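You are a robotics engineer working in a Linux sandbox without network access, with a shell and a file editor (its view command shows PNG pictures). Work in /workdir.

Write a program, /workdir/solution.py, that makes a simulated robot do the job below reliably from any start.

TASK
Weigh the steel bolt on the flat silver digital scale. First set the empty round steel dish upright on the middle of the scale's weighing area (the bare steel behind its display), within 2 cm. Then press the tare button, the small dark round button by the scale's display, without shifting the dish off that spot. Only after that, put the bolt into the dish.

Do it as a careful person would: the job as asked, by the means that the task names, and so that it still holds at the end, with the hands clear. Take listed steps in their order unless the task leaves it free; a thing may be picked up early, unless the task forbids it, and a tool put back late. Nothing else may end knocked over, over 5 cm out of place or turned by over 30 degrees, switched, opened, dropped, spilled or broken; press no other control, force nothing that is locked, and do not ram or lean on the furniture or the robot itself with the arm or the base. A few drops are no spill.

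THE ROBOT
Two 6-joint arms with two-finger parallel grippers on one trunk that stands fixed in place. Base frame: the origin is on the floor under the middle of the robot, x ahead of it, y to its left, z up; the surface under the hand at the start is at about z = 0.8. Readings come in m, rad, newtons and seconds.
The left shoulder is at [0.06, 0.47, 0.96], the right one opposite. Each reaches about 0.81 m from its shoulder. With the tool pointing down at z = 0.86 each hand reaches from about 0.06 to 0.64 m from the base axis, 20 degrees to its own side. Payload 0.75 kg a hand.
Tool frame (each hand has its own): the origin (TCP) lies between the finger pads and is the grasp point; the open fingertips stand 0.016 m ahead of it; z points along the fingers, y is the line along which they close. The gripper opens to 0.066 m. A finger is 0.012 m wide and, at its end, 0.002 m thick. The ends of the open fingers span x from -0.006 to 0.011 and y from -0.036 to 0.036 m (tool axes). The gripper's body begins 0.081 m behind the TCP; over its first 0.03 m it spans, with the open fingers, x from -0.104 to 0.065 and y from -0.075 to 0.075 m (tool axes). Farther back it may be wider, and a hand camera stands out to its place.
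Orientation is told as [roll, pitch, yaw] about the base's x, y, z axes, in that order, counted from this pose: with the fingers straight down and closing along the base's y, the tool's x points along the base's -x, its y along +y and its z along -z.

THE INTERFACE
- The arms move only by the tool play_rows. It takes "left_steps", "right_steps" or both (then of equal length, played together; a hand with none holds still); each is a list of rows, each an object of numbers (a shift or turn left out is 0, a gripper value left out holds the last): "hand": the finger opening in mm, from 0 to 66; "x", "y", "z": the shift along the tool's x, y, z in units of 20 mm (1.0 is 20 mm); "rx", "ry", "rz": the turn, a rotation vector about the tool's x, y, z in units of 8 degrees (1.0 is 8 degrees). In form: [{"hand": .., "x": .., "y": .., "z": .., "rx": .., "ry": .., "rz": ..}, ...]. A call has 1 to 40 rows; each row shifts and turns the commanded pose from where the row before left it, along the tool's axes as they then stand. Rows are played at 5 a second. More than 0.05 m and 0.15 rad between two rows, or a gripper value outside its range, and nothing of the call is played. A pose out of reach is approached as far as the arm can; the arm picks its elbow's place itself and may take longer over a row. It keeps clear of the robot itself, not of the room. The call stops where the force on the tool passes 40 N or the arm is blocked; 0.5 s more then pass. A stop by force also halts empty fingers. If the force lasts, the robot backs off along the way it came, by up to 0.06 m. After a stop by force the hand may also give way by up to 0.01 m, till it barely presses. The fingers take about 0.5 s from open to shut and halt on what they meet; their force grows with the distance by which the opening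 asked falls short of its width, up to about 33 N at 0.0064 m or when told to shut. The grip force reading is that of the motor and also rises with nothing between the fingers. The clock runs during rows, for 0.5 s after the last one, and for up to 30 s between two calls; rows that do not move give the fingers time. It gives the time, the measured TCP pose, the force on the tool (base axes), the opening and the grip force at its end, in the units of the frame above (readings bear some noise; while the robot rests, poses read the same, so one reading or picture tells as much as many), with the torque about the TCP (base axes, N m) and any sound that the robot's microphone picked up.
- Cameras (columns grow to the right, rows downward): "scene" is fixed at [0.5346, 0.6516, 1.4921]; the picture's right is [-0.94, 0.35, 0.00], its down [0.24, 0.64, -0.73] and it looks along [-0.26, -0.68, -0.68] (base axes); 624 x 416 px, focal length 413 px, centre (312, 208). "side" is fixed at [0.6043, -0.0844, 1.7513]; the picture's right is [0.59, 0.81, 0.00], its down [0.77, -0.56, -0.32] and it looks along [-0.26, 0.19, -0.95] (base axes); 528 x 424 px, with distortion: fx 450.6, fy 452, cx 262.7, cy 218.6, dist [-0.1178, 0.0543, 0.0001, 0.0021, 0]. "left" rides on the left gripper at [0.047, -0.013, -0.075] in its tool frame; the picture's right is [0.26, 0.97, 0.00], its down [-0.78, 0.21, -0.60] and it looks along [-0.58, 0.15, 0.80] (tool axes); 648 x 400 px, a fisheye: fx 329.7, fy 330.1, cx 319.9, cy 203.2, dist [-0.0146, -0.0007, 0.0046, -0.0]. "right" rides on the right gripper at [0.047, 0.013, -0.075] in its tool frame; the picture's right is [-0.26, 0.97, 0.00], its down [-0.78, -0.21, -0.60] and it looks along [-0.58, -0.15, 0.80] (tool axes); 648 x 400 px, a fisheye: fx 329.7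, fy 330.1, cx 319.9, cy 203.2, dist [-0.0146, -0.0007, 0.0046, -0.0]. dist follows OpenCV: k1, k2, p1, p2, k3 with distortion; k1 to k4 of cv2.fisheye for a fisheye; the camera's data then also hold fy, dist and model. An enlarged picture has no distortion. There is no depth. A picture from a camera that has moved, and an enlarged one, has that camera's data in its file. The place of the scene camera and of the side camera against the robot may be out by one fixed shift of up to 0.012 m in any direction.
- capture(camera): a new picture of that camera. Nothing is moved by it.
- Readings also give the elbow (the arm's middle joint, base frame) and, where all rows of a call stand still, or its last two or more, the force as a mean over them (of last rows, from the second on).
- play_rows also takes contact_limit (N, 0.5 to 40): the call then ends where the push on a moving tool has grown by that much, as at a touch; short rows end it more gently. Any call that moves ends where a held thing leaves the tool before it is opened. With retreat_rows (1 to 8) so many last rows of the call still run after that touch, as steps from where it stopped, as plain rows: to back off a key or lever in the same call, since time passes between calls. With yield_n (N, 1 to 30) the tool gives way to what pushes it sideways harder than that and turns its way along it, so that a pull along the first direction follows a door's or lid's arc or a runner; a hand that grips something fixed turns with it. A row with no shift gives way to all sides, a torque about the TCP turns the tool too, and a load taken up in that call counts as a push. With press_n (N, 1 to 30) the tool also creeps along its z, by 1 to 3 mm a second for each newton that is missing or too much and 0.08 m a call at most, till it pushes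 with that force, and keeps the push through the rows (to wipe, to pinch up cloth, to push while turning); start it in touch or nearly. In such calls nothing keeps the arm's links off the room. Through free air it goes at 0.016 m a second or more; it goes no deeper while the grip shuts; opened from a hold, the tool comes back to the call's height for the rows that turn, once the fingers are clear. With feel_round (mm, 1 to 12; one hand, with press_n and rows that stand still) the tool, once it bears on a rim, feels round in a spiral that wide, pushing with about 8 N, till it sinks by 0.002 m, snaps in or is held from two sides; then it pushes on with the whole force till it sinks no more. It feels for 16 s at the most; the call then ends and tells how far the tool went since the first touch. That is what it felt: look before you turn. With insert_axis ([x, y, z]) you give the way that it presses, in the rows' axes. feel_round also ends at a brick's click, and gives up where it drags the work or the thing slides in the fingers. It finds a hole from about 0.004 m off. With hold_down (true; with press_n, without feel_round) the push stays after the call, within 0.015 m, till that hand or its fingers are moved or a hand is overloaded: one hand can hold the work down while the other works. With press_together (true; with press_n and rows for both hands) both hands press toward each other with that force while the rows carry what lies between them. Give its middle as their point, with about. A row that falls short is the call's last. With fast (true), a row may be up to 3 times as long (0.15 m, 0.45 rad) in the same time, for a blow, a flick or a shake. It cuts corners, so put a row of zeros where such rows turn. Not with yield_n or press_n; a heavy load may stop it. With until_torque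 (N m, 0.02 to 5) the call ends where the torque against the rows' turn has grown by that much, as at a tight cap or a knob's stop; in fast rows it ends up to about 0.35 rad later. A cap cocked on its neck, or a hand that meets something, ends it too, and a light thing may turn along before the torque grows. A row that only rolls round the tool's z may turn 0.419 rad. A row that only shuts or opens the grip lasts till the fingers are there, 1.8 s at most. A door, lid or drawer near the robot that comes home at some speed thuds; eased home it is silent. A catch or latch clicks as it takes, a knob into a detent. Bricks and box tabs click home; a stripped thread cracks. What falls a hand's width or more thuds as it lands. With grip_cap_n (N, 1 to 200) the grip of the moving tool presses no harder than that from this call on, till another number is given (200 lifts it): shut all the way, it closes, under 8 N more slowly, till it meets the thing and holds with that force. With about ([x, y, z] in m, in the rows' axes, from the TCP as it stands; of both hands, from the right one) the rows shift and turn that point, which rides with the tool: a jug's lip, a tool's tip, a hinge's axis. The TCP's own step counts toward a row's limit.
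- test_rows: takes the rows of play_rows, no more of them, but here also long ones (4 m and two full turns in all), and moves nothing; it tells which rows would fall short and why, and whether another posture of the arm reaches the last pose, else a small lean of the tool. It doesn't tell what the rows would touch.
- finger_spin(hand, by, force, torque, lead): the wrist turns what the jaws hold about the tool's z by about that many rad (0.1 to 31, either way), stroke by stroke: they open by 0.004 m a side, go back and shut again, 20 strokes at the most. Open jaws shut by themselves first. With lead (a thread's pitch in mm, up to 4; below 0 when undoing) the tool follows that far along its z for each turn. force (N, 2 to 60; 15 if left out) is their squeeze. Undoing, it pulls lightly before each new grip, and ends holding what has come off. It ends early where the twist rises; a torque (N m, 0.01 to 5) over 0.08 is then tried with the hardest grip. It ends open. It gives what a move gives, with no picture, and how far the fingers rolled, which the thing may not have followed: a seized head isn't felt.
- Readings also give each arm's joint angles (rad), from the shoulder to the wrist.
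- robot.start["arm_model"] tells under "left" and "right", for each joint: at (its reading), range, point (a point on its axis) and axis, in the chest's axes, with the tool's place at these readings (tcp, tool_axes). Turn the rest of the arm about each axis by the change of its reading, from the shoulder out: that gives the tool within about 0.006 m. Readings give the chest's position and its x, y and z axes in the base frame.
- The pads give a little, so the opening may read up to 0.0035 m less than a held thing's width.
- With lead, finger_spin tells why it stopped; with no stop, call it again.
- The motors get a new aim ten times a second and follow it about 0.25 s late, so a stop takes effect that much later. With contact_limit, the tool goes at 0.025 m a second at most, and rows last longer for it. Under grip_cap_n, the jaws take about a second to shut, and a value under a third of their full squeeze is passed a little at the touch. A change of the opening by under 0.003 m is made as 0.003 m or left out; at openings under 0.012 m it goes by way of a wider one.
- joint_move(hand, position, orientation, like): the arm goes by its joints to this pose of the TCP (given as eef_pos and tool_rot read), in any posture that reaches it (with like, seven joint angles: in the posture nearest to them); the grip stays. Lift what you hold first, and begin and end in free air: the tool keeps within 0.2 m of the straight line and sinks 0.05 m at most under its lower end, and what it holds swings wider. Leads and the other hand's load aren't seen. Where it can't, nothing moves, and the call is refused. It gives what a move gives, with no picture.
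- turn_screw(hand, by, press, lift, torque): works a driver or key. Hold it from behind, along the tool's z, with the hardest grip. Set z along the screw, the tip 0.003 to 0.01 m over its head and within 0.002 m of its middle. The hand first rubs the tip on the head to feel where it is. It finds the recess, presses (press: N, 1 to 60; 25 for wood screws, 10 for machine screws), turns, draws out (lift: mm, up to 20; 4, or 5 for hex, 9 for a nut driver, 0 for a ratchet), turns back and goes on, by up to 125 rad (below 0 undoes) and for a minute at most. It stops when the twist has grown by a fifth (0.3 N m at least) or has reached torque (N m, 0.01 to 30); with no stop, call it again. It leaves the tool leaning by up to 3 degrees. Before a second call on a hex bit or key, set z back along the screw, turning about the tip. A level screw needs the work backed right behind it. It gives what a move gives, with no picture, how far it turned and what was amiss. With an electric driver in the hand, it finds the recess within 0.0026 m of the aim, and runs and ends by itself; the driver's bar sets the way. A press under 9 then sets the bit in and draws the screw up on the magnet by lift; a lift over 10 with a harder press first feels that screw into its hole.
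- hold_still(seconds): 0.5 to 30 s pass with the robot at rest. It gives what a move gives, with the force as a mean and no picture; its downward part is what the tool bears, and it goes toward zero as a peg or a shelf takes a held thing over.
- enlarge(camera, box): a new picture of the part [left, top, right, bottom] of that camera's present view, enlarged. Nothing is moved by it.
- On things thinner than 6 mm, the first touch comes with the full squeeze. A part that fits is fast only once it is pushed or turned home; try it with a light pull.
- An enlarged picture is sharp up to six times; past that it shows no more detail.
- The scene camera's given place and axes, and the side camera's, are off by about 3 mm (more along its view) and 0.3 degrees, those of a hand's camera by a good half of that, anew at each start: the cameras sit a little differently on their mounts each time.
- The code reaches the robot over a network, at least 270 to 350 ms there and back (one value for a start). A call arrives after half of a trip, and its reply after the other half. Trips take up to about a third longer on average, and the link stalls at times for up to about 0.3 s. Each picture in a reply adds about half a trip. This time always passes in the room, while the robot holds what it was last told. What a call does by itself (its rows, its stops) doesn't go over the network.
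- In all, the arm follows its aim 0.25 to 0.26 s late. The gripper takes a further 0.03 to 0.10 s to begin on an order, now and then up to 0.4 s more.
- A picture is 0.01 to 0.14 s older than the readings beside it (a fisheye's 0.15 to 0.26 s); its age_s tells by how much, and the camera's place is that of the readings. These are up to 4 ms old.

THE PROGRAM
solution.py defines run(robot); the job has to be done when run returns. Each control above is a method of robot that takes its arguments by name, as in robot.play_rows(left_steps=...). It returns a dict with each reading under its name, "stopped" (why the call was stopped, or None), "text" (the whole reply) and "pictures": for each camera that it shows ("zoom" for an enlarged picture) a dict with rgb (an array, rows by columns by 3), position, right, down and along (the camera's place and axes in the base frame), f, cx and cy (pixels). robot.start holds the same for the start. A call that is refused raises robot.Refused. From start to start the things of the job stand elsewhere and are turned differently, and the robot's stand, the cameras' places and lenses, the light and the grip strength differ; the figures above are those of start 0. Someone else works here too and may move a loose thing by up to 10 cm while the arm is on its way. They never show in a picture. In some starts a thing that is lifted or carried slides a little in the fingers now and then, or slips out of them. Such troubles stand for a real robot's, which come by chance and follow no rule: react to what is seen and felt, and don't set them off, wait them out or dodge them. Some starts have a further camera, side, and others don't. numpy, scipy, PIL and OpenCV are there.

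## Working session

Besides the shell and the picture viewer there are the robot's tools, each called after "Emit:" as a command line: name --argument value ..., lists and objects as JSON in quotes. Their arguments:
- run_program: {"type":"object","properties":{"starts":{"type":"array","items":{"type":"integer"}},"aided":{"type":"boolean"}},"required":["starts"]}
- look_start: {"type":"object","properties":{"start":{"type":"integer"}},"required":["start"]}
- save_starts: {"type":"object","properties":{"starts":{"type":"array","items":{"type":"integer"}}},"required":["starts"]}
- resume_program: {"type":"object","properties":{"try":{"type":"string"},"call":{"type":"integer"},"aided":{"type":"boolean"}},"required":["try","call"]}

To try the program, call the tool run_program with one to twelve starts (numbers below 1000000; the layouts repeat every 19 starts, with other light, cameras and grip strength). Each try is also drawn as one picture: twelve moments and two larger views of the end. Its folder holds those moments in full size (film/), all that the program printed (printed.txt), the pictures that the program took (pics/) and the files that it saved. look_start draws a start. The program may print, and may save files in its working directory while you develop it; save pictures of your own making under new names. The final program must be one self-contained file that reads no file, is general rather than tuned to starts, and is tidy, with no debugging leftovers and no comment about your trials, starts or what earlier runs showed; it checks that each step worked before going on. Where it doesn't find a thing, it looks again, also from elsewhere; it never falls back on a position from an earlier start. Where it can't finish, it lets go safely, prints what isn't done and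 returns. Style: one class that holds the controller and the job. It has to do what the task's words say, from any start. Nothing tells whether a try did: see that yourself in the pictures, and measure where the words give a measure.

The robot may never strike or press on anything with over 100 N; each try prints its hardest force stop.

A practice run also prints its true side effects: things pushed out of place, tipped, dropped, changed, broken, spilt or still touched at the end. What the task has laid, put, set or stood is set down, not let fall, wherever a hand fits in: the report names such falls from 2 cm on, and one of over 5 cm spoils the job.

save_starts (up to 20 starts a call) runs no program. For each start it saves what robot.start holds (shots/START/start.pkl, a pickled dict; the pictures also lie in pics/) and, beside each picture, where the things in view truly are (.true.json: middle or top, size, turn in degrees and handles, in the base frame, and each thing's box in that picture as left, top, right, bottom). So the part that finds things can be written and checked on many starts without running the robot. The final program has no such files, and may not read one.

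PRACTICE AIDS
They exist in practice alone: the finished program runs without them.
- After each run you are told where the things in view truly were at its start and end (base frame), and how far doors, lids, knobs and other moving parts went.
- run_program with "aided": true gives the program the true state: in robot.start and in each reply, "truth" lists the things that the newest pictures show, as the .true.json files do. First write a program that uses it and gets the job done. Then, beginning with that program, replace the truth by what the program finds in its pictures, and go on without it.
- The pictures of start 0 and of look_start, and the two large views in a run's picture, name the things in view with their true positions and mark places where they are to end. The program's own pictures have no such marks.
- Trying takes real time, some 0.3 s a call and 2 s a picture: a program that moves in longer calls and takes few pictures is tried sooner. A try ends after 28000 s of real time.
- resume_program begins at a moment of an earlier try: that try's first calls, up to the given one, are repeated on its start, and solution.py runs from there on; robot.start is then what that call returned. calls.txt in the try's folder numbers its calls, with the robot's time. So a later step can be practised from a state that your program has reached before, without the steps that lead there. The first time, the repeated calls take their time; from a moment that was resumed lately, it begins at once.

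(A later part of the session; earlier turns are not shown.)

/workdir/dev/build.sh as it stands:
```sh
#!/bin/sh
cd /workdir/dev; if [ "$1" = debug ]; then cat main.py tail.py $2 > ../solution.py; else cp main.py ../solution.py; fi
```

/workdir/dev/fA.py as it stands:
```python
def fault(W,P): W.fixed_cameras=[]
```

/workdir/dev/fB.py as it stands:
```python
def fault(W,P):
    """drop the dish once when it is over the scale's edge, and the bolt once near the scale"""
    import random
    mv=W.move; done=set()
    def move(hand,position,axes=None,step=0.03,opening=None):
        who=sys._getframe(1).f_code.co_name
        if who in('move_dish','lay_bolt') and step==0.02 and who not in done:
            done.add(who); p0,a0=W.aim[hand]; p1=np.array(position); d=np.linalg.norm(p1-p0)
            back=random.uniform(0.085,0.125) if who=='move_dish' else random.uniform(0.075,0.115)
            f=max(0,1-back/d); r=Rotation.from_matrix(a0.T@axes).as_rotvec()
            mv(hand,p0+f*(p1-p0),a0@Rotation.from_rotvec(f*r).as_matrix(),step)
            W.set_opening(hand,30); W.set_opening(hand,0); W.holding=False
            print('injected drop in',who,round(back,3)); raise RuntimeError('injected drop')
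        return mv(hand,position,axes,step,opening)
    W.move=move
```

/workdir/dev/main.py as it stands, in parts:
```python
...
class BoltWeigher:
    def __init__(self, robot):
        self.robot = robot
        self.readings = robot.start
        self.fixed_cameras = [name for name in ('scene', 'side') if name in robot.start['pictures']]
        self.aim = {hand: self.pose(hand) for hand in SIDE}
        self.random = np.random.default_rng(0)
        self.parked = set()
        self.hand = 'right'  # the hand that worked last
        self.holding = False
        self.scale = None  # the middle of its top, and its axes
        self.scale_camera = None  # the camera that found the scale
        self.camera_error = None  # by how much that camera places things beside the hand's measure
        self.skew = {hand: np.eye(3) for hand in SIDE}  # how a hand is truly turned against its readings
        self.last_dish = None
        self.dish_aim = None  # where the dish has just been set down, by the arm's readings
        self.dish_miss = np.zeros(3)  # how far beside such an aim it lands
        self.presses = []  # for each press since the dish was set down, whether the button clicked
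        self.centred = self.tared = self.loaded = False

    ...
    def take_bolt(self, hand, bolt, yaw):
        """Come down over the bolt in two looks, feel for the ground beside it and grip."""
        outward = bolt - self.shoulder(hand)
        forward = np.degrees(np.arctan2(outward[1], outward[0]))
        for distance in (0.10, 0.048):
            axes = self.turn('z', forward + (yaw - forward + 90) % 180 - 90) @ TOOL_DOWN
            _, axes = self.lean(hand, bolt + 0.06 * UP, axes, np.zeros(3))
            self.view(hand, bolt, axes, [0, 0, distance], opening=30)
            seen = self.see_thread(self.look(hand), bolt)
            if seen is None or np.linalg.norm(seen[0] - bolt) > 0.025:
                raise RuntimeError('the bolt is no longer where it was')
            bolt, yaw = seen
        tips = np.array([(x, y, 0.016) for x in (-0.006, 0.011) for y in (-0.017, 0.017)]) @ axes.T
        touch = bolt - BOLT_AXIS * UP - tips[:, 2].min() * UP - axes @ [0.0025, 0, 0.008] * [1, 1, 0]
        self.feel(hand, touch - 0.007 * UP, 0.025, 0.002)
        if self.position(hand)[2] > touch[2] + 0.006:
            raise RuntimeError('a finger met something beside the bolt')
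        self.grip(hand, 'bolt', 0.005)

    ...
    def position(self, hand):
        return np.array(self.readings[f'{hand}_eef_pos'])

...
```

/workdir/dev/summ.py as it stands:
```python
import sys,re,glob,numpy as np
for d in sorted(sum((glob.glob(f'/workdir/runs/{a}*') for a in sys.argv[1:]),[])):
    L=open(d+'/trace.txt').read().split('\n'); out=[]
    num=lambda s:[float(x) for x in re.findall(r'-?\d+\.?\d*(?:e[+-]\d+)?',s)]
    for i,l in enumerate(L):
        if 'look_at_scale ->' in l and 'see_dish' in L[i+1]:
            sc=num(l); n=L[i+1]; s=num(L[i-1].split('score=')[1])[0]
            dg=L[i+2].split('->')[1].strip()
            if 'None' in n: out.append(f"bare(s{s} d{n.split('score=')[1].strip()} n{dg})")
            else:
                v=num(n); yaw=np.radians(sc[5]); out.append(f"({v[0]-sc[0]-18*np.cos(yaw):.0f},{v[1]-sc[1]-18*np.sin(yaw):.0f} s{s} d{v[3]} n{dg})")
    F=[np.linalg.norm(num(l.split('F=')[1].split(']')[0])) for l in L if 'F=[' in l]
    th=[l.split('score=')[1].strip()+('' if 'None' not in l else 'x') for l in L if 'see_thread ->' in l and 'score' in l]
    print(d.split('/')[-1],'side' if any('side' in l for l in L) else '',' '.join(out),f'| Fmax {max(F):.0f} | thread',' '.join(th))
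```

View /workdir/runs/011_start63/film.png

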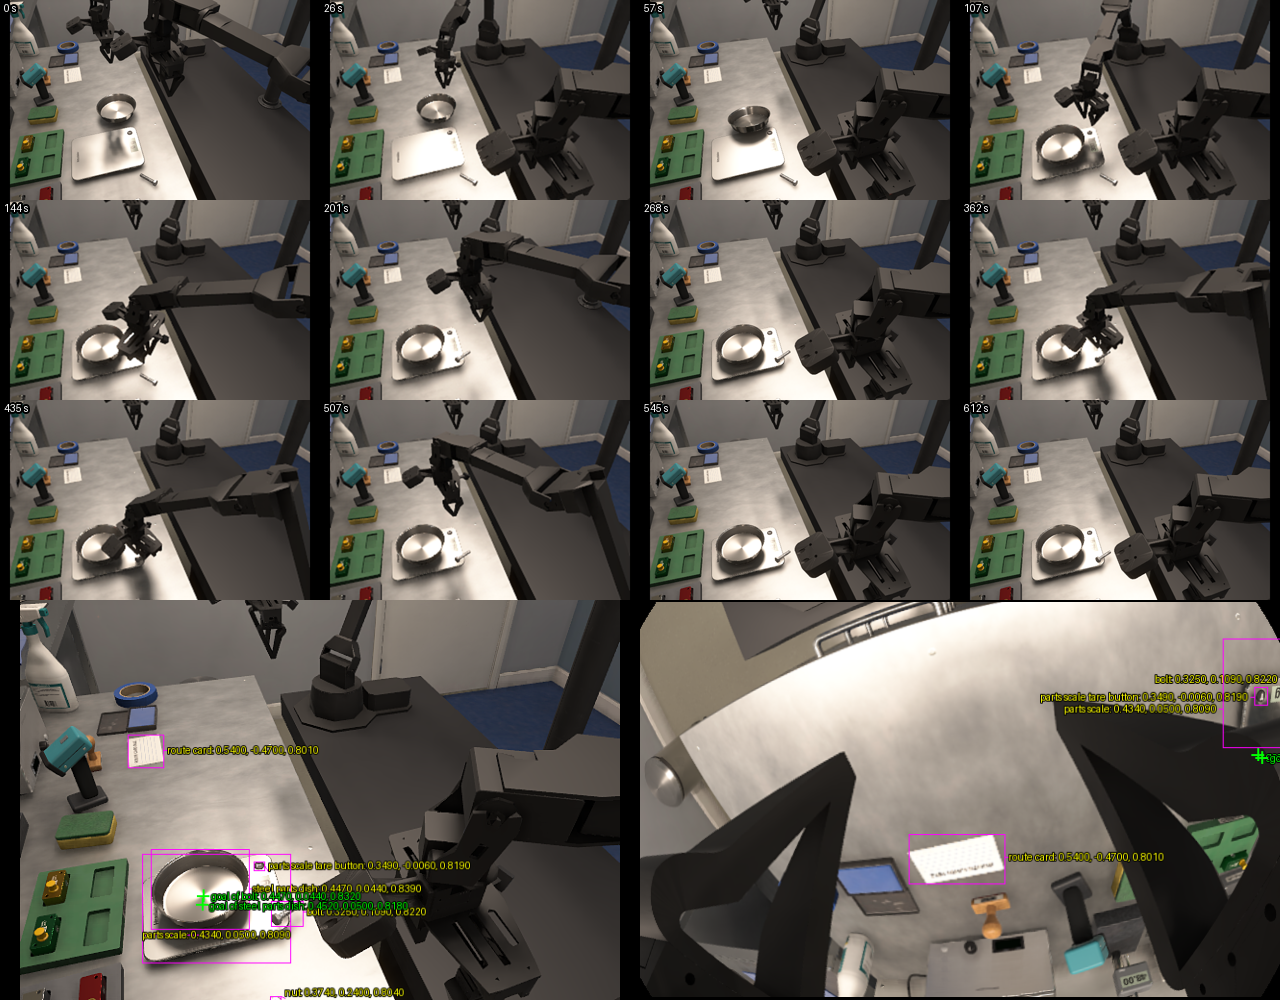

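```bash
cd /workdir/dev; cp main.py main_v3.py; python3 - <<'E'
s=open('main.py').read()
s=s.replace("""        if self.position(hand)[2] > touch[2] + 0.006:
            raise RuntimeError('a finger met something beside the bolt')
""","""        # A second early touch at the same place means that the bolt leans on an edge.
        stayed = self.last_bolt is not None and np.linalg.norm((bolt - self.last_bolt)[:2]) < 0.015
        self.last_bolt = bolt
        if self.position(hand)[2] > touch[2] + (0.024 if stayed else 0.006):
            raise RuntimeError('a finger met something beside the bolt')
""")
s=s.replace("        self.last_dish = None\n","        self.last_dish = self.last_bolt = None  # where a hand last reached for them\n")
open('main.py','w').write(s)
E
./build.sh debug fB.py; grep -n "take_bolt" ../runs/011_start63/trace.txt | sed -n 1,60p | cut -c1-220; grep -n injected ../runs/011_start63/printed.txt; sed -n 1,5p ../runs/011_start63/calls.txt
```

```text
121:83 t=144 move_bolt/take_bolt/view l p=[335.1 179.  914.1] F=[-1.2, -0.7, 4.9] op=0.03  lag=[ 0.  -1.6  5.6]
122:84 PIC[18] move_bolt/take_bolt/capture left 
123:85 PIC[19] move_bolt/take_bolt/see_thread/enlarge/enlarge left 
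125:86 t=147 move_bolt/take_bolt/view l p=[336.9 178.1 862.7] F=[2.9, -1.9, 6.0] op=0.03  lag=[ 1.7 -1.6  6.2]
126:87 PIC[20] move_bolt/take_bolt/capture left 
127:88 PIC[21] move_bolt/take_bolt/see_thread/enlarge/enlarge left 
130:89 t=150 move_bolt/take_bolt/feel/feel l p=[338.2 176.5 834.2] F=[3.5, -2.1, 5.5] op=0.03  lag=[ 2.4 -1.3  6.2]
131:90 t=151 move_bolt/take_bolt/feel/feel l p=[336.9 177.9 831.4] F=[3.0, -1.1, 5.9] op=0.03  lag=[ 3.4 -1.3  5.4]
132:91 t=153 move_bolt/take_bolt/feel/feel l p=[336.3 178.1 829.1] F=[-1.1, 0.6, 5.6] op=0.03  lag=[ 2.8 -1.1  5.1]
133:92 t=154 move_bolt/take_bolt/feel/feel l p=[336.7 177.8 827.2] F=[0.8, -1.2, 5.0] op=0.03  lag=[ 3.2 -1.4  5.2]
134:93 t=156 move_bolt/take_bolt/feel/feel l p=[336.7 177.9 826. ] F=[2.6, -1.4, 4.7] op=0.03  lag=[ 3.2 -1.3  6. ]
135:94 t=157 move_bolt/take_bolt/feel/feel l p=[336.7 177.8 824.1] F=[2.8, -1.6, 5.4] op=0.03  lag=[ 3.2 -1.4  6.1]
136:95 t=159 move_bolt/take_bolt/feel/feel l p=[336.5 177.8 821.8] F=[2.0, -0.6, 5.6] op=0.03  lag=[ 3.  -1.4  5.8]
137:96 t=160 move_bolt/take_bolt/feel/feel l p=[336.6 177.7 820.1] F=[1.6, -0.5, 5.2] op=0.03  lag=[ 3.1 -1.5  6.1]
138:97 t=162 move_bolt/take_bolt/feel/feel l p=[336.4 177.4 818.3] F=[2.2, 0.0, 4.8] op=0.03  lag=[ 2.9 -1.8  6.3]
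139:98 t=163 move_bolt/take_bolt/feel/feel l p=[336.2 177.7 816. ] F=[1.1, 0.1, 4.1] op=0.03  lag=[ 2.7 -1.5  6. ]
140:99 t=165 move_bolt/take_bolt/feel/feel l p=[336.4 177.5 815.5] F=[0.3, 1.6, 10.5] op=0.03  lag=[ 2.9 -1.7  7.5]
141:100 t=166 move_bolt/take_bolt/feel/feel l p=[336.3 177.5 815.5] F=[-0.7, 2.3, 3.7] op=0.03  lag=[ 2.8 -1.7  3. ]
142:101 t=168 move_bolt/take_bolt/grip/set_opening l p=[335.9 177.5 815.2] F=[-0.9, 3.8, 0.8] op=0.0084 
174:120 t=204 move_bolt/take_bolt/view l p=[329.5 106.8 911.9] F=[0.3, -1.0, 3.6] op=0.0297  lag=[-0.6 -1.3  3.4]
175:121 PIC[30] move_bolt/take_bolt/capture left 
176:122 PIC[31] move_bolt/take_bolt/see_thread/enlarge/enlarge left 
178:123 t=207 move_bolt/take_bolt/view l p=[331.5 109.5 862.5] F=[0.7, -3.0, 5.8] op=0.0297  lag=[ 1.3 -3.7  6. ]
179:124 PIC[32] move_bolt/take_bolt/capture left 
180:125 PIC[33] move_bolt/take_bolt/see_thread/enlarge/enlarge left 
183:126 t=210 move_bolt/take_bolt/feel/feel l p=[330.8 110.3 835.3] F=[3.5, -2.8, 5.7] op=0.0297  lag=[ 3.4 -2.3  7.3]
184:127 t=212 move_bolt/take_bolt/feel/feel l p=[328.5 111.6 831.7] F=[8.8, -8.0, 9.6] op=0.0297  lag=[ 4.5 -3.3  5.7]
185:128 t=213 move_bolt/take_bolt/feel/feel l p=[328.5 111.5 831.7] F=[4.9, -2.9, 11.4] op=0.0294  lag=[ 4.5 -3.4  7.7]
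186:129 t=215 move_bolt/take_bolt/feel/feel l p=[328.3 111.7 831.7] F=[3.5, -4.4, 2.8] op=0.03  lag=[ 4.3 -3.2  3. ]
220:147 t=246 move_bolt/take_bolt/view l p=[331.9 105.8 914.7] F=[1.2, -3.8, 5.6] op=0.0297  lag=[ 0.3 -2.3  6.2]
221:148 PIC[45] move_bolt/take_bolt/capture left 
222:149 PIC[46] move_bolt/take_bolt/see_thread/enlarge/enlarge left 
224:150 t=248 move_bolt/take_bolt/view l p=[334.  111.2 862.8] F=[2.0, -3.6, 5.6] op=0.0297  lag=[ 1.3 -3.   6.3]
225:151 PIC[47] move_bolt/take_bolt/capture left 
226:152 PIC[48] move_bolt/take_bolt/see_thread/enlarge/enlarge left 
229:153 t=252 move_bolt/take_bolt/feel/feel l p=[335.3 110.8 834.4] F=[2.0, -2.8, 5.6] op=0.0297  lag=[ 1.3 -3.7  6.4]
230:154 t=253 move_bolt/take_bolt/feel/feel l p=[334.9 112.  832.8] F=[2.3, -6.1, 8.6] op=0.0297  lag=[ 2.2 -6.1  6.8]
231:155 t=255 move_bolt/take_bolt/feel/feel l p=[334.9 112.1 832.8] F=[4.7, -6.7, 10.7] op=0.0297  lag=[ 2.2 -6.   8.8]
232:156 t=256 move_bolt/take_bolt/feel/feel l p=[334.7 112.2 832.8] F=[1.7, -4.1, 3.5] op=0.0294  lag=[ 2.  -5.9  3. ]
256:168 t=276 move_bolt/take_bolt/view l p=[335.2 105.2 912.5] F=[1.4, -0.7, 5.9] op=0.0297  lag=[ 2.6 -3.4  4. ]
257:169 PIC[56] move_bolt/take_bolt/capture left 
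258:170 PIC[57] move_bolt/take_bolt/see_thread/enlarge/enlarge left 
260:171 t=279 move_bolt/take_bolt/view l p=[334.7 110.8 860.2] F=[0.9, -3.9, 5.7] op=0.0297  lag=[ 1.  -3.9  3.7]
261:172 PIC[58] move_bolt/take_bolt/capture left 
262:173 PIC[59] move_bolt/take_bolt/see_thread/enlarge/enlarge left 
265:174 t=282 move_bolt/take_bolt/feel/feel l p=[333.1 109.8 832.7] F=[2.8, -0.7, 8.1] op=0.03  lag=[ 4.1 -2.2  4.7]
266:175 t=284 move_bolt/take_bolt/feel/feel l p=[332.9 110.  832.7] F=[9.6, -9.6, 12.0] op=0.0297  lag=[ 8.  -4.1  6.7]
267:176 t=285 move_bolt/take_bolt/feel/feel l p=[332.8 110.1 832.8] F=[6.4, -4.5, 5.9] op=0.0294  lag=[ 7.9 -4.   3.1]
306:197 t=321 move_bolt/take_bolt/view l p=[328.1 107.8 909.4] F=[-9.5, 12.5, 0.0] op=0.0297  lag=[-1.   0.7  0.9]
307:198 PIC[73] move_bolt/take_bolt/capture left 
308:199 PIC[74] move_bolt/take_bolt/see_thread/enlarge/enlarge left 
310:200 t=324 move_bolt/take_bolt/view l p=[335.5 109.5 861.6] F=[1.7, -3.0, 5.6] op=0.0297  lag=[ 2.3 -4.7  5.1]
311:201 PIC[75] move_bolt/take_bolt/capture left 
312:202 PIC[76] move_bolt/take_bolt/see_thread/enlarge/enlarge left 
315:203 t=327 move_bolt/take_bolt/feel/feel l p=[331.7 108.4 832.5] F=[3.8, -2.4, 7.8] op=0.03  lag=[ 4.2 -3.1  4.5]
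316:204 t=329 move_bolt/take_bolt/feel/feel l p=[331.4 108.8 832.6] F=[12.6, -10.9, 11.6] op=0.0294  lag=[ 8.1 -5.7  6.6]
317:205 t=330 move_bolt/take_bolt/feel/feel l p=[331.2 108.9 832.6] F=[12.1, -11.8, 6.7] op=0.0292  lag=[ 7.9 -5.6  3. ]
345:220 t=359 move_bolt/take_bolt/view l p=[331.8 105.5 910.7] F=[1.5, -3.5, 6.2] op=0.0297  lag=[ 1.7 -2.1  2.2]
346:221 PIC[85] move_bolt/take_bolt/capture left 
347:222 PIC[86] move_bolt/take_bolt/see_thread/enlarge/enlarge left 
1:injected drop in move_dish 0.114
2:Trouble: injected drop
3:injected drop in lay_bolt 0.095
4:Trouble: injected drop
1 2.9 s play_rows
2 5.8 s play_rows
3 6.2 s capture
4 7.0 s capture
5 9.5 s play_rows
```

```bash
cd /workdir/dev; ./build.sh debug; sed -n 143,165p ../runs/011_start63/trace.txt | cut -c1-160
```

```text
102 t=171 move_bolt/lay_bolt/lift l p=[330.7 181.2 901. ] F=[0.4, 1.2, -9.7] op=0.0084  lag=[ -2.8   2.  -11.2]
103 t=173 move_bolt/lay_bolt l p=[391.4 115.3 906.9] F=[-12.6, 13.0, -2.2] op=0.0084  lag=[-0.9  2.2  2.9]
104 t=175 move_bolt/lay_bolt/set_opening l p=[391.5 114.8 906.9] F=[-11.6, 12.2, -1.5] op=0.0302 
105 t=176 move_bolt/lay_bolt/set_opening l p=[391.8 114.5 907.3] F=[-7.2, 8.1, -0.8] op=0.0 
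106 t=178 let_go/lift l p=[392.4 113.3 930.4] F=[3.4, -2.7, -5.7] op=0.0  lag=[  0.1   0.2 -13.6]
107 t=181 inspect/view l p=[343.4  40.4 985.5] F=[-10.2, 16.2, -4.6] op=0.0659  lag=[1.3 2.  2.5]
108 PIC[22] inspect/look_at_scale/capture left 
    see_scale -> ([439.8  49.  814.8], rot[ 2.7 -0.7 -3.1]) score=1.33 
    look_at_scale ->  ([437.5  43.  818. ], rot[ 0.  -0.  -3.3]) skew rot[-1.8  0.8 -0.2]
    see_dish -> [449.1  35.9 818. ] score=1.15 
    count_digits -> 2 
    see_strips -> ([504.7  34.2 840.5], [401.2  -6.3 840.5], [417.7  95.7 840.5]) score=0.31 
109 PIC[23] inspect/see_bolt/see_thread/enlarge/enlarge left 
    see_thread -> None score=0.15 
110 PIC[24] inspect/see_bolt/see_thread/enlarge/enlarge left 
    see_thread -> None score=0.20 
111 PIC[25] inspect/see_bolt/see_thread/enlarge/enlarge left 
    see_thread -> None score=0.26 
    inspect -> None centred=True tared=True loaded=False presses=[True]
112 t=188 move_bolt/find_bolt/overviews/park l p=[ 243.1  379.1 1060.4] F=[8.7, -6.1, 4.8] op=0.0659  lag=[ 3.1 -0.9  0.4]
113 PIC[26] move_bolt/find_bolt/overviews/capture scene 
    see_strips -> ([487.8 -64.7 808.5], [319.8 103.3 808.5], [ 673.8 -351.2  808.5]) score=0.31 
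114 t=193 move_bolt/find_bolt/view r p=[440.6 -80.7 994.7] F=[-19.4, -21.1, -9.1] op=0.0659  lag=[ 2.2 -2.4 -0.1]
```

Emit:
resume_program --try "011_start63" --call 106

```text
start 63: the program ran to its end; ended at 356 s after 110 calls; force stops 0; side effects: none; picture: runs/012_start63/film.png
truly, at the start (base frame, m): steel parts dish middle [0.373, -0.138, 0.821], turned -92.0 degrees; parts scale pan top [0.452, 0.05, 0.818], turned -90.0 degrees; parts scale tare button middle [0.348, -0.005, 0.819], slid to -0.0 (shut 0.0, open 0.002); bolt middle [0.329, 0.181, 0.809], turned -51.0 degrees; screw dish top [0.373, -0.138, 0.814], turned -92.0 degrees; code reader middle [0.658, -0.299, 0.883], turned -160.0 degrees; nut middle [0.374, 0.24, 0.804], turned -90.0 degrees; parts scale middle [0.434, 0.05, 0.809], turned -90.0 degrees; sponge middle [0.644, -0.19, 0.816]; route card middle [0.54, -0.47, 0.801], turned -87.0 degrees; dust plug middle [0.679, -0.035, 0.835], turned -92.0 degrees; valve housing middle [0.68, -0.048, 0.819], turned -92.0 degrees; part tray middle [0.646, 0.0, 0.808], turned -92.0 degrees; rubber stamp middle [0.65, -0.44, 0.839], turned -86.0 degrees; valve housing middle [0.609, 0.172, 0.819], turned -89.0 degrees; dust plug middle [0.682, 0.059, 0.835], turned -92.0 degrees
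truly, at the end (base frame, m): steel parts dish middle [0.447, 0.043, 0.839], turned -34.0 degrees; parts scale pan top [0.452, 0.05, 0.818], turned -90.0 degrees; parts scale tare button middle [0.348, -0.005, 0.819], slid to -0.0 (shut 0.0, open 0.002); bolt middle [0.443, 0.052, 0.838], turned 133.0 degrees; screw dish top [0.447, 0.043, 0.832], turned -34.0 degrees; nut middle [0.374, 0.24, 0.804], turned -90.0 degrees; cell lamp switch middle [0.545, 0.382, 0.867], turned to 90.0 degrees (shut 0.0, open 90.0); start button middle [0.545, 0.432, 0.862], slid to -0.0 (shut 0.0, open 0.004); reset button middle [0.545, 0.478, 0.862], slid to -0.0 (shut 0.0, open 0.004); shuttle switch middle [0.545, 0.532, 0.867], turned to 0.0 degrees (shut 0.0, open 90.0); route card middle [0.54, -0.47, 0.801], turned -87.0 degrees; bench emergency stop middle [0.553, 0.595, 0.899], slid to 0.0 (shut 0.0, open 0.007)
truly, parts that move: parts scale tare button slides from 0 (shut) to 2 (open) mm: -0 at the start, -0 to 2 on the way, -0 at the end; cell lamp switch turns from 0 (shut) to 90 (open) degrees: 90 at the start, 90 to 90 on the way, 90 at the end; start button slides from 0 (shut) to 4 (open) mm: -0 at the start, -0 to -0 on the way, -0 at the end; reset button slides from 0 (shut) to 4 (open) mm: -0 at the start, -0 to -0 on the way, -0 at the end; shuttle switch turns from 0 (shut) to 90 (open) degrees: 0 at the start, 0 to 0 on the way, 0 at the end; bench emergency stop slides from 0 (shut) to 7 (open) mm: 0 at the start, 0 to 0 on the way, 0 at the end; tools drawer slides from 0 (shut) to 400 (open) mm: 0 at the start, 0 to 0 on the way, 0 at the end
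Trouble: a finger met something beside the bolt
Done: the bolt is on the tared scale.
```

```bash
cd /workdir/dev; ./build.sh debug fA.py
```

```text
(no output)
```

Emit:
run_program --starts '[58,61]'

```text
start 58: the program ran to its end; ended at 260 s after 162 calls; force stops 0; side effects: none; picture: runs/013_start58/film.png
truly, at the start (base frame, m): steel parts dish middle [0.42, -0.2, 0.821], turned -139.0 degrees; parts scale pan top [0.456, 0.05, 0.818], turned -90.0 degrees; parts scale tare button middle [0.352, -0.005, 0.819], slid to -0.0 (shut 0.0, open 0.002); bolt middle [0.521, 0.205, 0.809], turned -57.0 degrees; screw dish top [0.42, -0.2, 0.814], turned -139.0 degrees; parts scale middle [0.438, 0.05, 0.809], turned -90.0 degrees; nut middle [0.378, 0.24, 0.804], turned -90.0 degrees; valve housing middle [0.613, 0.172, 0.819], turned -89.0 degrees; cell lamp switch middle [0.545, 0.382, 0.867], turned to 90.0 degrees (shut 0.0, open 90.0); valve housing middle [0.611, 0.266, 0.819], turned -88.0 degrees; part tray middle [0.648, 0.22, 0.808], turned -88.0 degrees; sponge middle [0.648, -0.19, 0.816]; code reader middle [0.662, -0.299, 0.883], turned -160.0 degrees; part tray middle [0.65, 0.0, 0.808], turned -92.0 degrees; dust plug middle [0.686, 0.059, 0.835], turned -92.0 degrees; valve housing middle [0.685, 0.174, 0.819], turned -89.0 degrees
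truly, at the end (base frame, m): steel parts dish middle [0.451, 0.05, 0.839], turned -44.0 degrees; parts scale pan top [0.456, 0.05, 0.818], turned -90.0 degrees; parts scale tare button middle [0.352, -0.005, 0.819], slid to -0.0 (shut 0.0, open 0.002); bolt middle [0.445, 0.056, 0.841], turned -50.0 degrees; screw dish top [0.451, 0.05, 0.832], turned -44.0 degrees; nut middle [0.378, 0.24, 0.804], turned -90.0 degrees; cell lamp switch middle [0.545, 0.382, 0.867], turned to 90.0 degrees (shut 0.0, open 90.0); start button middle [0.545, 0.432, 0.862], slid to -0.0 (shut 0.0, open 0.004); reset button middle [0.545, 0.478, 0.862], slid to -0.0 (shut 0.0, open 0.004); route card middle [0.54, -0.47, 0.801], turned -87.0 degrees
truly, parts that move: parts scale tare button slides from 0 (shut) to 2 (open) mm: -0 at the start, -0 to 1.9 on the way, -0 at the end; cell lamp switch turns from 0 (shut) to 90 (open) degrees: 90 at the start, 90 to 90 on the way, 90 at the end; start button slides from 0 (shut) to 4 (open) mm: -0 at the start, -0 to -0 on the way, -0 at the end; reset button slides from 0 (shut) to 4 (open) mm: -0 at the start, -0 to -0 on the way, -0 at the end; shuttle switch turns from 0 (shut) to 90 (open) degrees: 0 at the start, 0 to 0 on the way, 0 at the end; bench emergency stop slides from 0 (shut) to 7 (open) mm: 0 at the start, 0 to 0 on the way, 0 at the end; tools drawer slides from 0 (shut) to 400 (open) mm: 0 at the start, 0 to 0 on the way, 0 at the end
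Done: the bolt is on the tared scale.

start 61: the program ran to its end; ended at 256 s after 160 calls; force stops 0; side effects: none; picture: runs/013_start61/film.png
truly, at the start (base frame, m): steel parts dish middle [0.321, -0.282, 0.821], turned 69.0 degrees; parts scale pan top [0.317, 0.0, 0.818], turned -90.0 degrees; parts scale tare button middle [0.213, -0.055, 0.819], slid to -0.0 (shut 0.0, open 0.002); bolt middle [0.354, 0.187, 0.809], turned -79.0 degrees; screw dish top [0.321, -0.282, 0.814], turned 69.0 degrees; parts scale middle [0.299, 0.0, 0.809], turned -90.0 degrees; code reader middle [0.523, -0.349, 0.883], turned -160.0 degrees; valve housing middle [0.474, 0.122, 0.819], turned -89.0 degrees; dust plug middle [0.547, 0.009, 0.835], turned -92.0 degrees; sponge middle [0.509, -0.24, 0.816]; nut middle [0.239, 0.19, 0.804], turned -90.0 degrees; part tray middle [0.511, -0.05, 0.808], turned -92.0 degrees; valve housing middle [0.549, -0.004, 0.819], turned -92.0 degrees; valve housing middle [0.472, 0.216, 0.819], turned -88.0 degrees; valve housing middle [0.546, 0.124, 0.819], turned -89.0 degrees; part tray middle [0.509, 0.17, 0.808], turned -88.0 degrees
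truly, at the end (base frame, m): steel parts dish middle [0.319, -0.006, 0.839], turned 98.0 degrees; parts scale pan top [0.317, 0.0, 0.818], turned -90.0 degrees; parts scale tare button middle [0.213, -0.055, 0.819], slid to -0.0 (shut 0.0, open 0.002); bolt middle [0.319, -0.008, 0.841], turned -62.0 degrees; screw dish top [0.319, -0.006, 0.832], turned 98.0 degrees; nut middle [0.239, 0.19, 0.804], turned -90.0 degrees; code reader middle [0.523, -0.349, 0.883], turned -160.0 degrees; start button middle [0.545, 0.382, 0.862], slid to -0.0 (shut 0.0, open 0.004); cell lamp switch middle [0.545, 0.332, 0.867], turned to 90.0 degrees (shut 0.0, open 90.0); reset button middle [0.545, 0.428, 0.862], slid to -0.0 (shut 0.0, open 0.004); shuttle switch middle [0.545, 0.482, 0.867], turned to 0.0 degrees (shut 0.0, open 90.0); valve housing middle [0.472, 0.216, 0.819], turned -88.0 degrees; bench emergency stop middle [0.553, 0.545, 0.899], slid to 0.0 (shut 0.0, open 0.007); sponge middle [0.509, -0.24, 0.816]; valve housing middle [0.544, 0.218, 0.819], turned -89.0 degrees; valve housing middle [0.474, 0.122, 0.819], turned -89.0 degrees
truly, parts that move: parts scale tare button slides from 0 (shut) to 2 (open) mm: -0 at the start, -0 to 2 on the way, -0 at the end; start button slides from 0 (shut) to 4 (open) mm: -0 at the start, -0 to -0 on the way, -0 at the end; cell lamp switch turns from 0 (shut) to 90 (open) degrees: 90 at the start, 90 to 90 on the way, 90 at the end; reset button slides from 0 (shut) to 4 (open) mm: -0 at the start, -0 to -0 on the way, -0 at the end; shuttle switch turns from 0 (shut) to 90 (open) degrees: 0 at the start, 0 to 0 on the way, 0 at the end; bench emergency stop slides from 0 (shut) to 7 (open) mm: 0 at the start, 0 to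 0 on the way, 0 at the end; tools drawer slides from 0 (shut) to 400 (open) mm: 0 at the start, 0 to 0 on the way, 0 at the end
Trouble: the hand does not see the scale
Trouble: the dish is no longer where it was
Done: the bolt is on the tared scale.
```

```bash
cd /workdir/dev; ./build.sh debug; python3 summ.py 013; grep -n "see_scale\|see_dish" ../runs/013_start61/trace.txt | cut -c1-200
```

```text
013_start58  bare(s1.36 d0.54 n1) (-25,-2 s1.33 d1.17 n3) (-9,0 s1.33 d1.18 n3) (-9,-1 s1.29 d1.08 n1) (-7,-1 s1.28 d0.97 n2) | Fmax 31 | thread 0.74 0.73 0.68 0.72
013_start61  bare(s1.36 d0.44 n1) bare(s1.41 d0.43 n1) (2,-5 s1.43 d1.19 n3) (1,-6 s1.41 d1.21 n1) (1,-6 s1.31 d1.07 n2) | Fmax 27 | thread 0.54 0.53 0.47 0.72
5:    see_scale -> None score=0.12 
8:    see_scale -> None score=0.43 
11:    see_scale -> None score=0.24 
14:    see_scale -> None score=0.25 
17:    see_scale -> None score=0.53 
20:    see_scale -> ([568.6 474.8 817.8], rot[-0.5  6.7 86.4]) score=0.76 
23:    see_scale -> None score=0.31 
28:    see_scale -> None score=0.17 
31:    see_scale -> None score=0.18 
34:    see_scale -> ([293.8 -13.6 816.1], rot[-0.2 -0.4 -1.6]) score=0.96 
37:    see_scale -> ([293.7 -12.7 815.5], rot[-0.7 -0.2 -1.4]) score=1.36 
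39:    see_dish -> None score=0.44 
45:    see_dish -> None score=0.33 
46:    see_dish -> None score=0.36 
49:    see_dish -> None score=0.44 
50:    see_dish -> None score=0.39 
53:    see_dish -> None score=0.40 
54:    see_dish -> None score=0.33 
57:    see_dish -> None score=0.53 
58:    see_dish -> None score=0.48 
61:    see_dish -> None score=0.51 
62:    see_dish -> None score=0.47 
65:    see_dish -> None score=0.43 
66:    see_dish -> None score=0.46 
70:    see_dish -> [ 327.7 -302.   800. ] score=1.34 
73:    see_dish -> [ 317.1 -295.3  800. ] score=1.16 
76:    see_dish -> [ 284.4 -223.   800. ] score=0.40 
80:    see_scale -> ([312.9  -7.2 818.7], rot[-2.1 -2.5  3.6]) score=1.41 
82:    see_dish -> None score=0.43 
88:    see_dish -> None score=0.33 
89:    see_dish -> None score=0.39 
92:    see_dish -> None score=0.46 
93:    see_dish -> None score=0.38 
96:    see_dish -> None score=0.58 
97:    see_dish -> None score=0.60 
100:    see_dish -> None score=0.53 
101:    see_dish -> None score=0.46 
104:    see_dish -> None score=0.49 
105:    see_dish -> None score=0.48 
108:    see_dish -> None score=0.46 
109:    see_dish -> None score=0.48 
113:    see_dish -> [ 331.4 -219.9  800. ] score=0.93 
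116:    see_dish -> [ 333.3 -211.5  800. ] score=1.17 
119:    see_dish -> [ 314.9 -204.8  800. ] score=0.46 
144:    see_scale -> ([312.6  -7.7 813.6], rot[-2.1  1.1  3.3]) score=1.43 
146:    see_dish -> [313.2 -16.5 818. ] score=1.19 
168:    see_scale -> ([312.9  -7.5 813.5], rot[-1.9  0.9  3.4]) score=1.41 
170:    see_dish -> [312.6 -16.8 818. ] score=1.21 
212:    see_dish -> [315.4 -13.4 818. ] score=0.47 
232:    see_scale -> ([293.9 -12.7 816.1], rot[-0.7 -1.  -1.6]) score=1.31 
234:    see_dish -> [311.8 -17.5 818. ] score=1.07 
```

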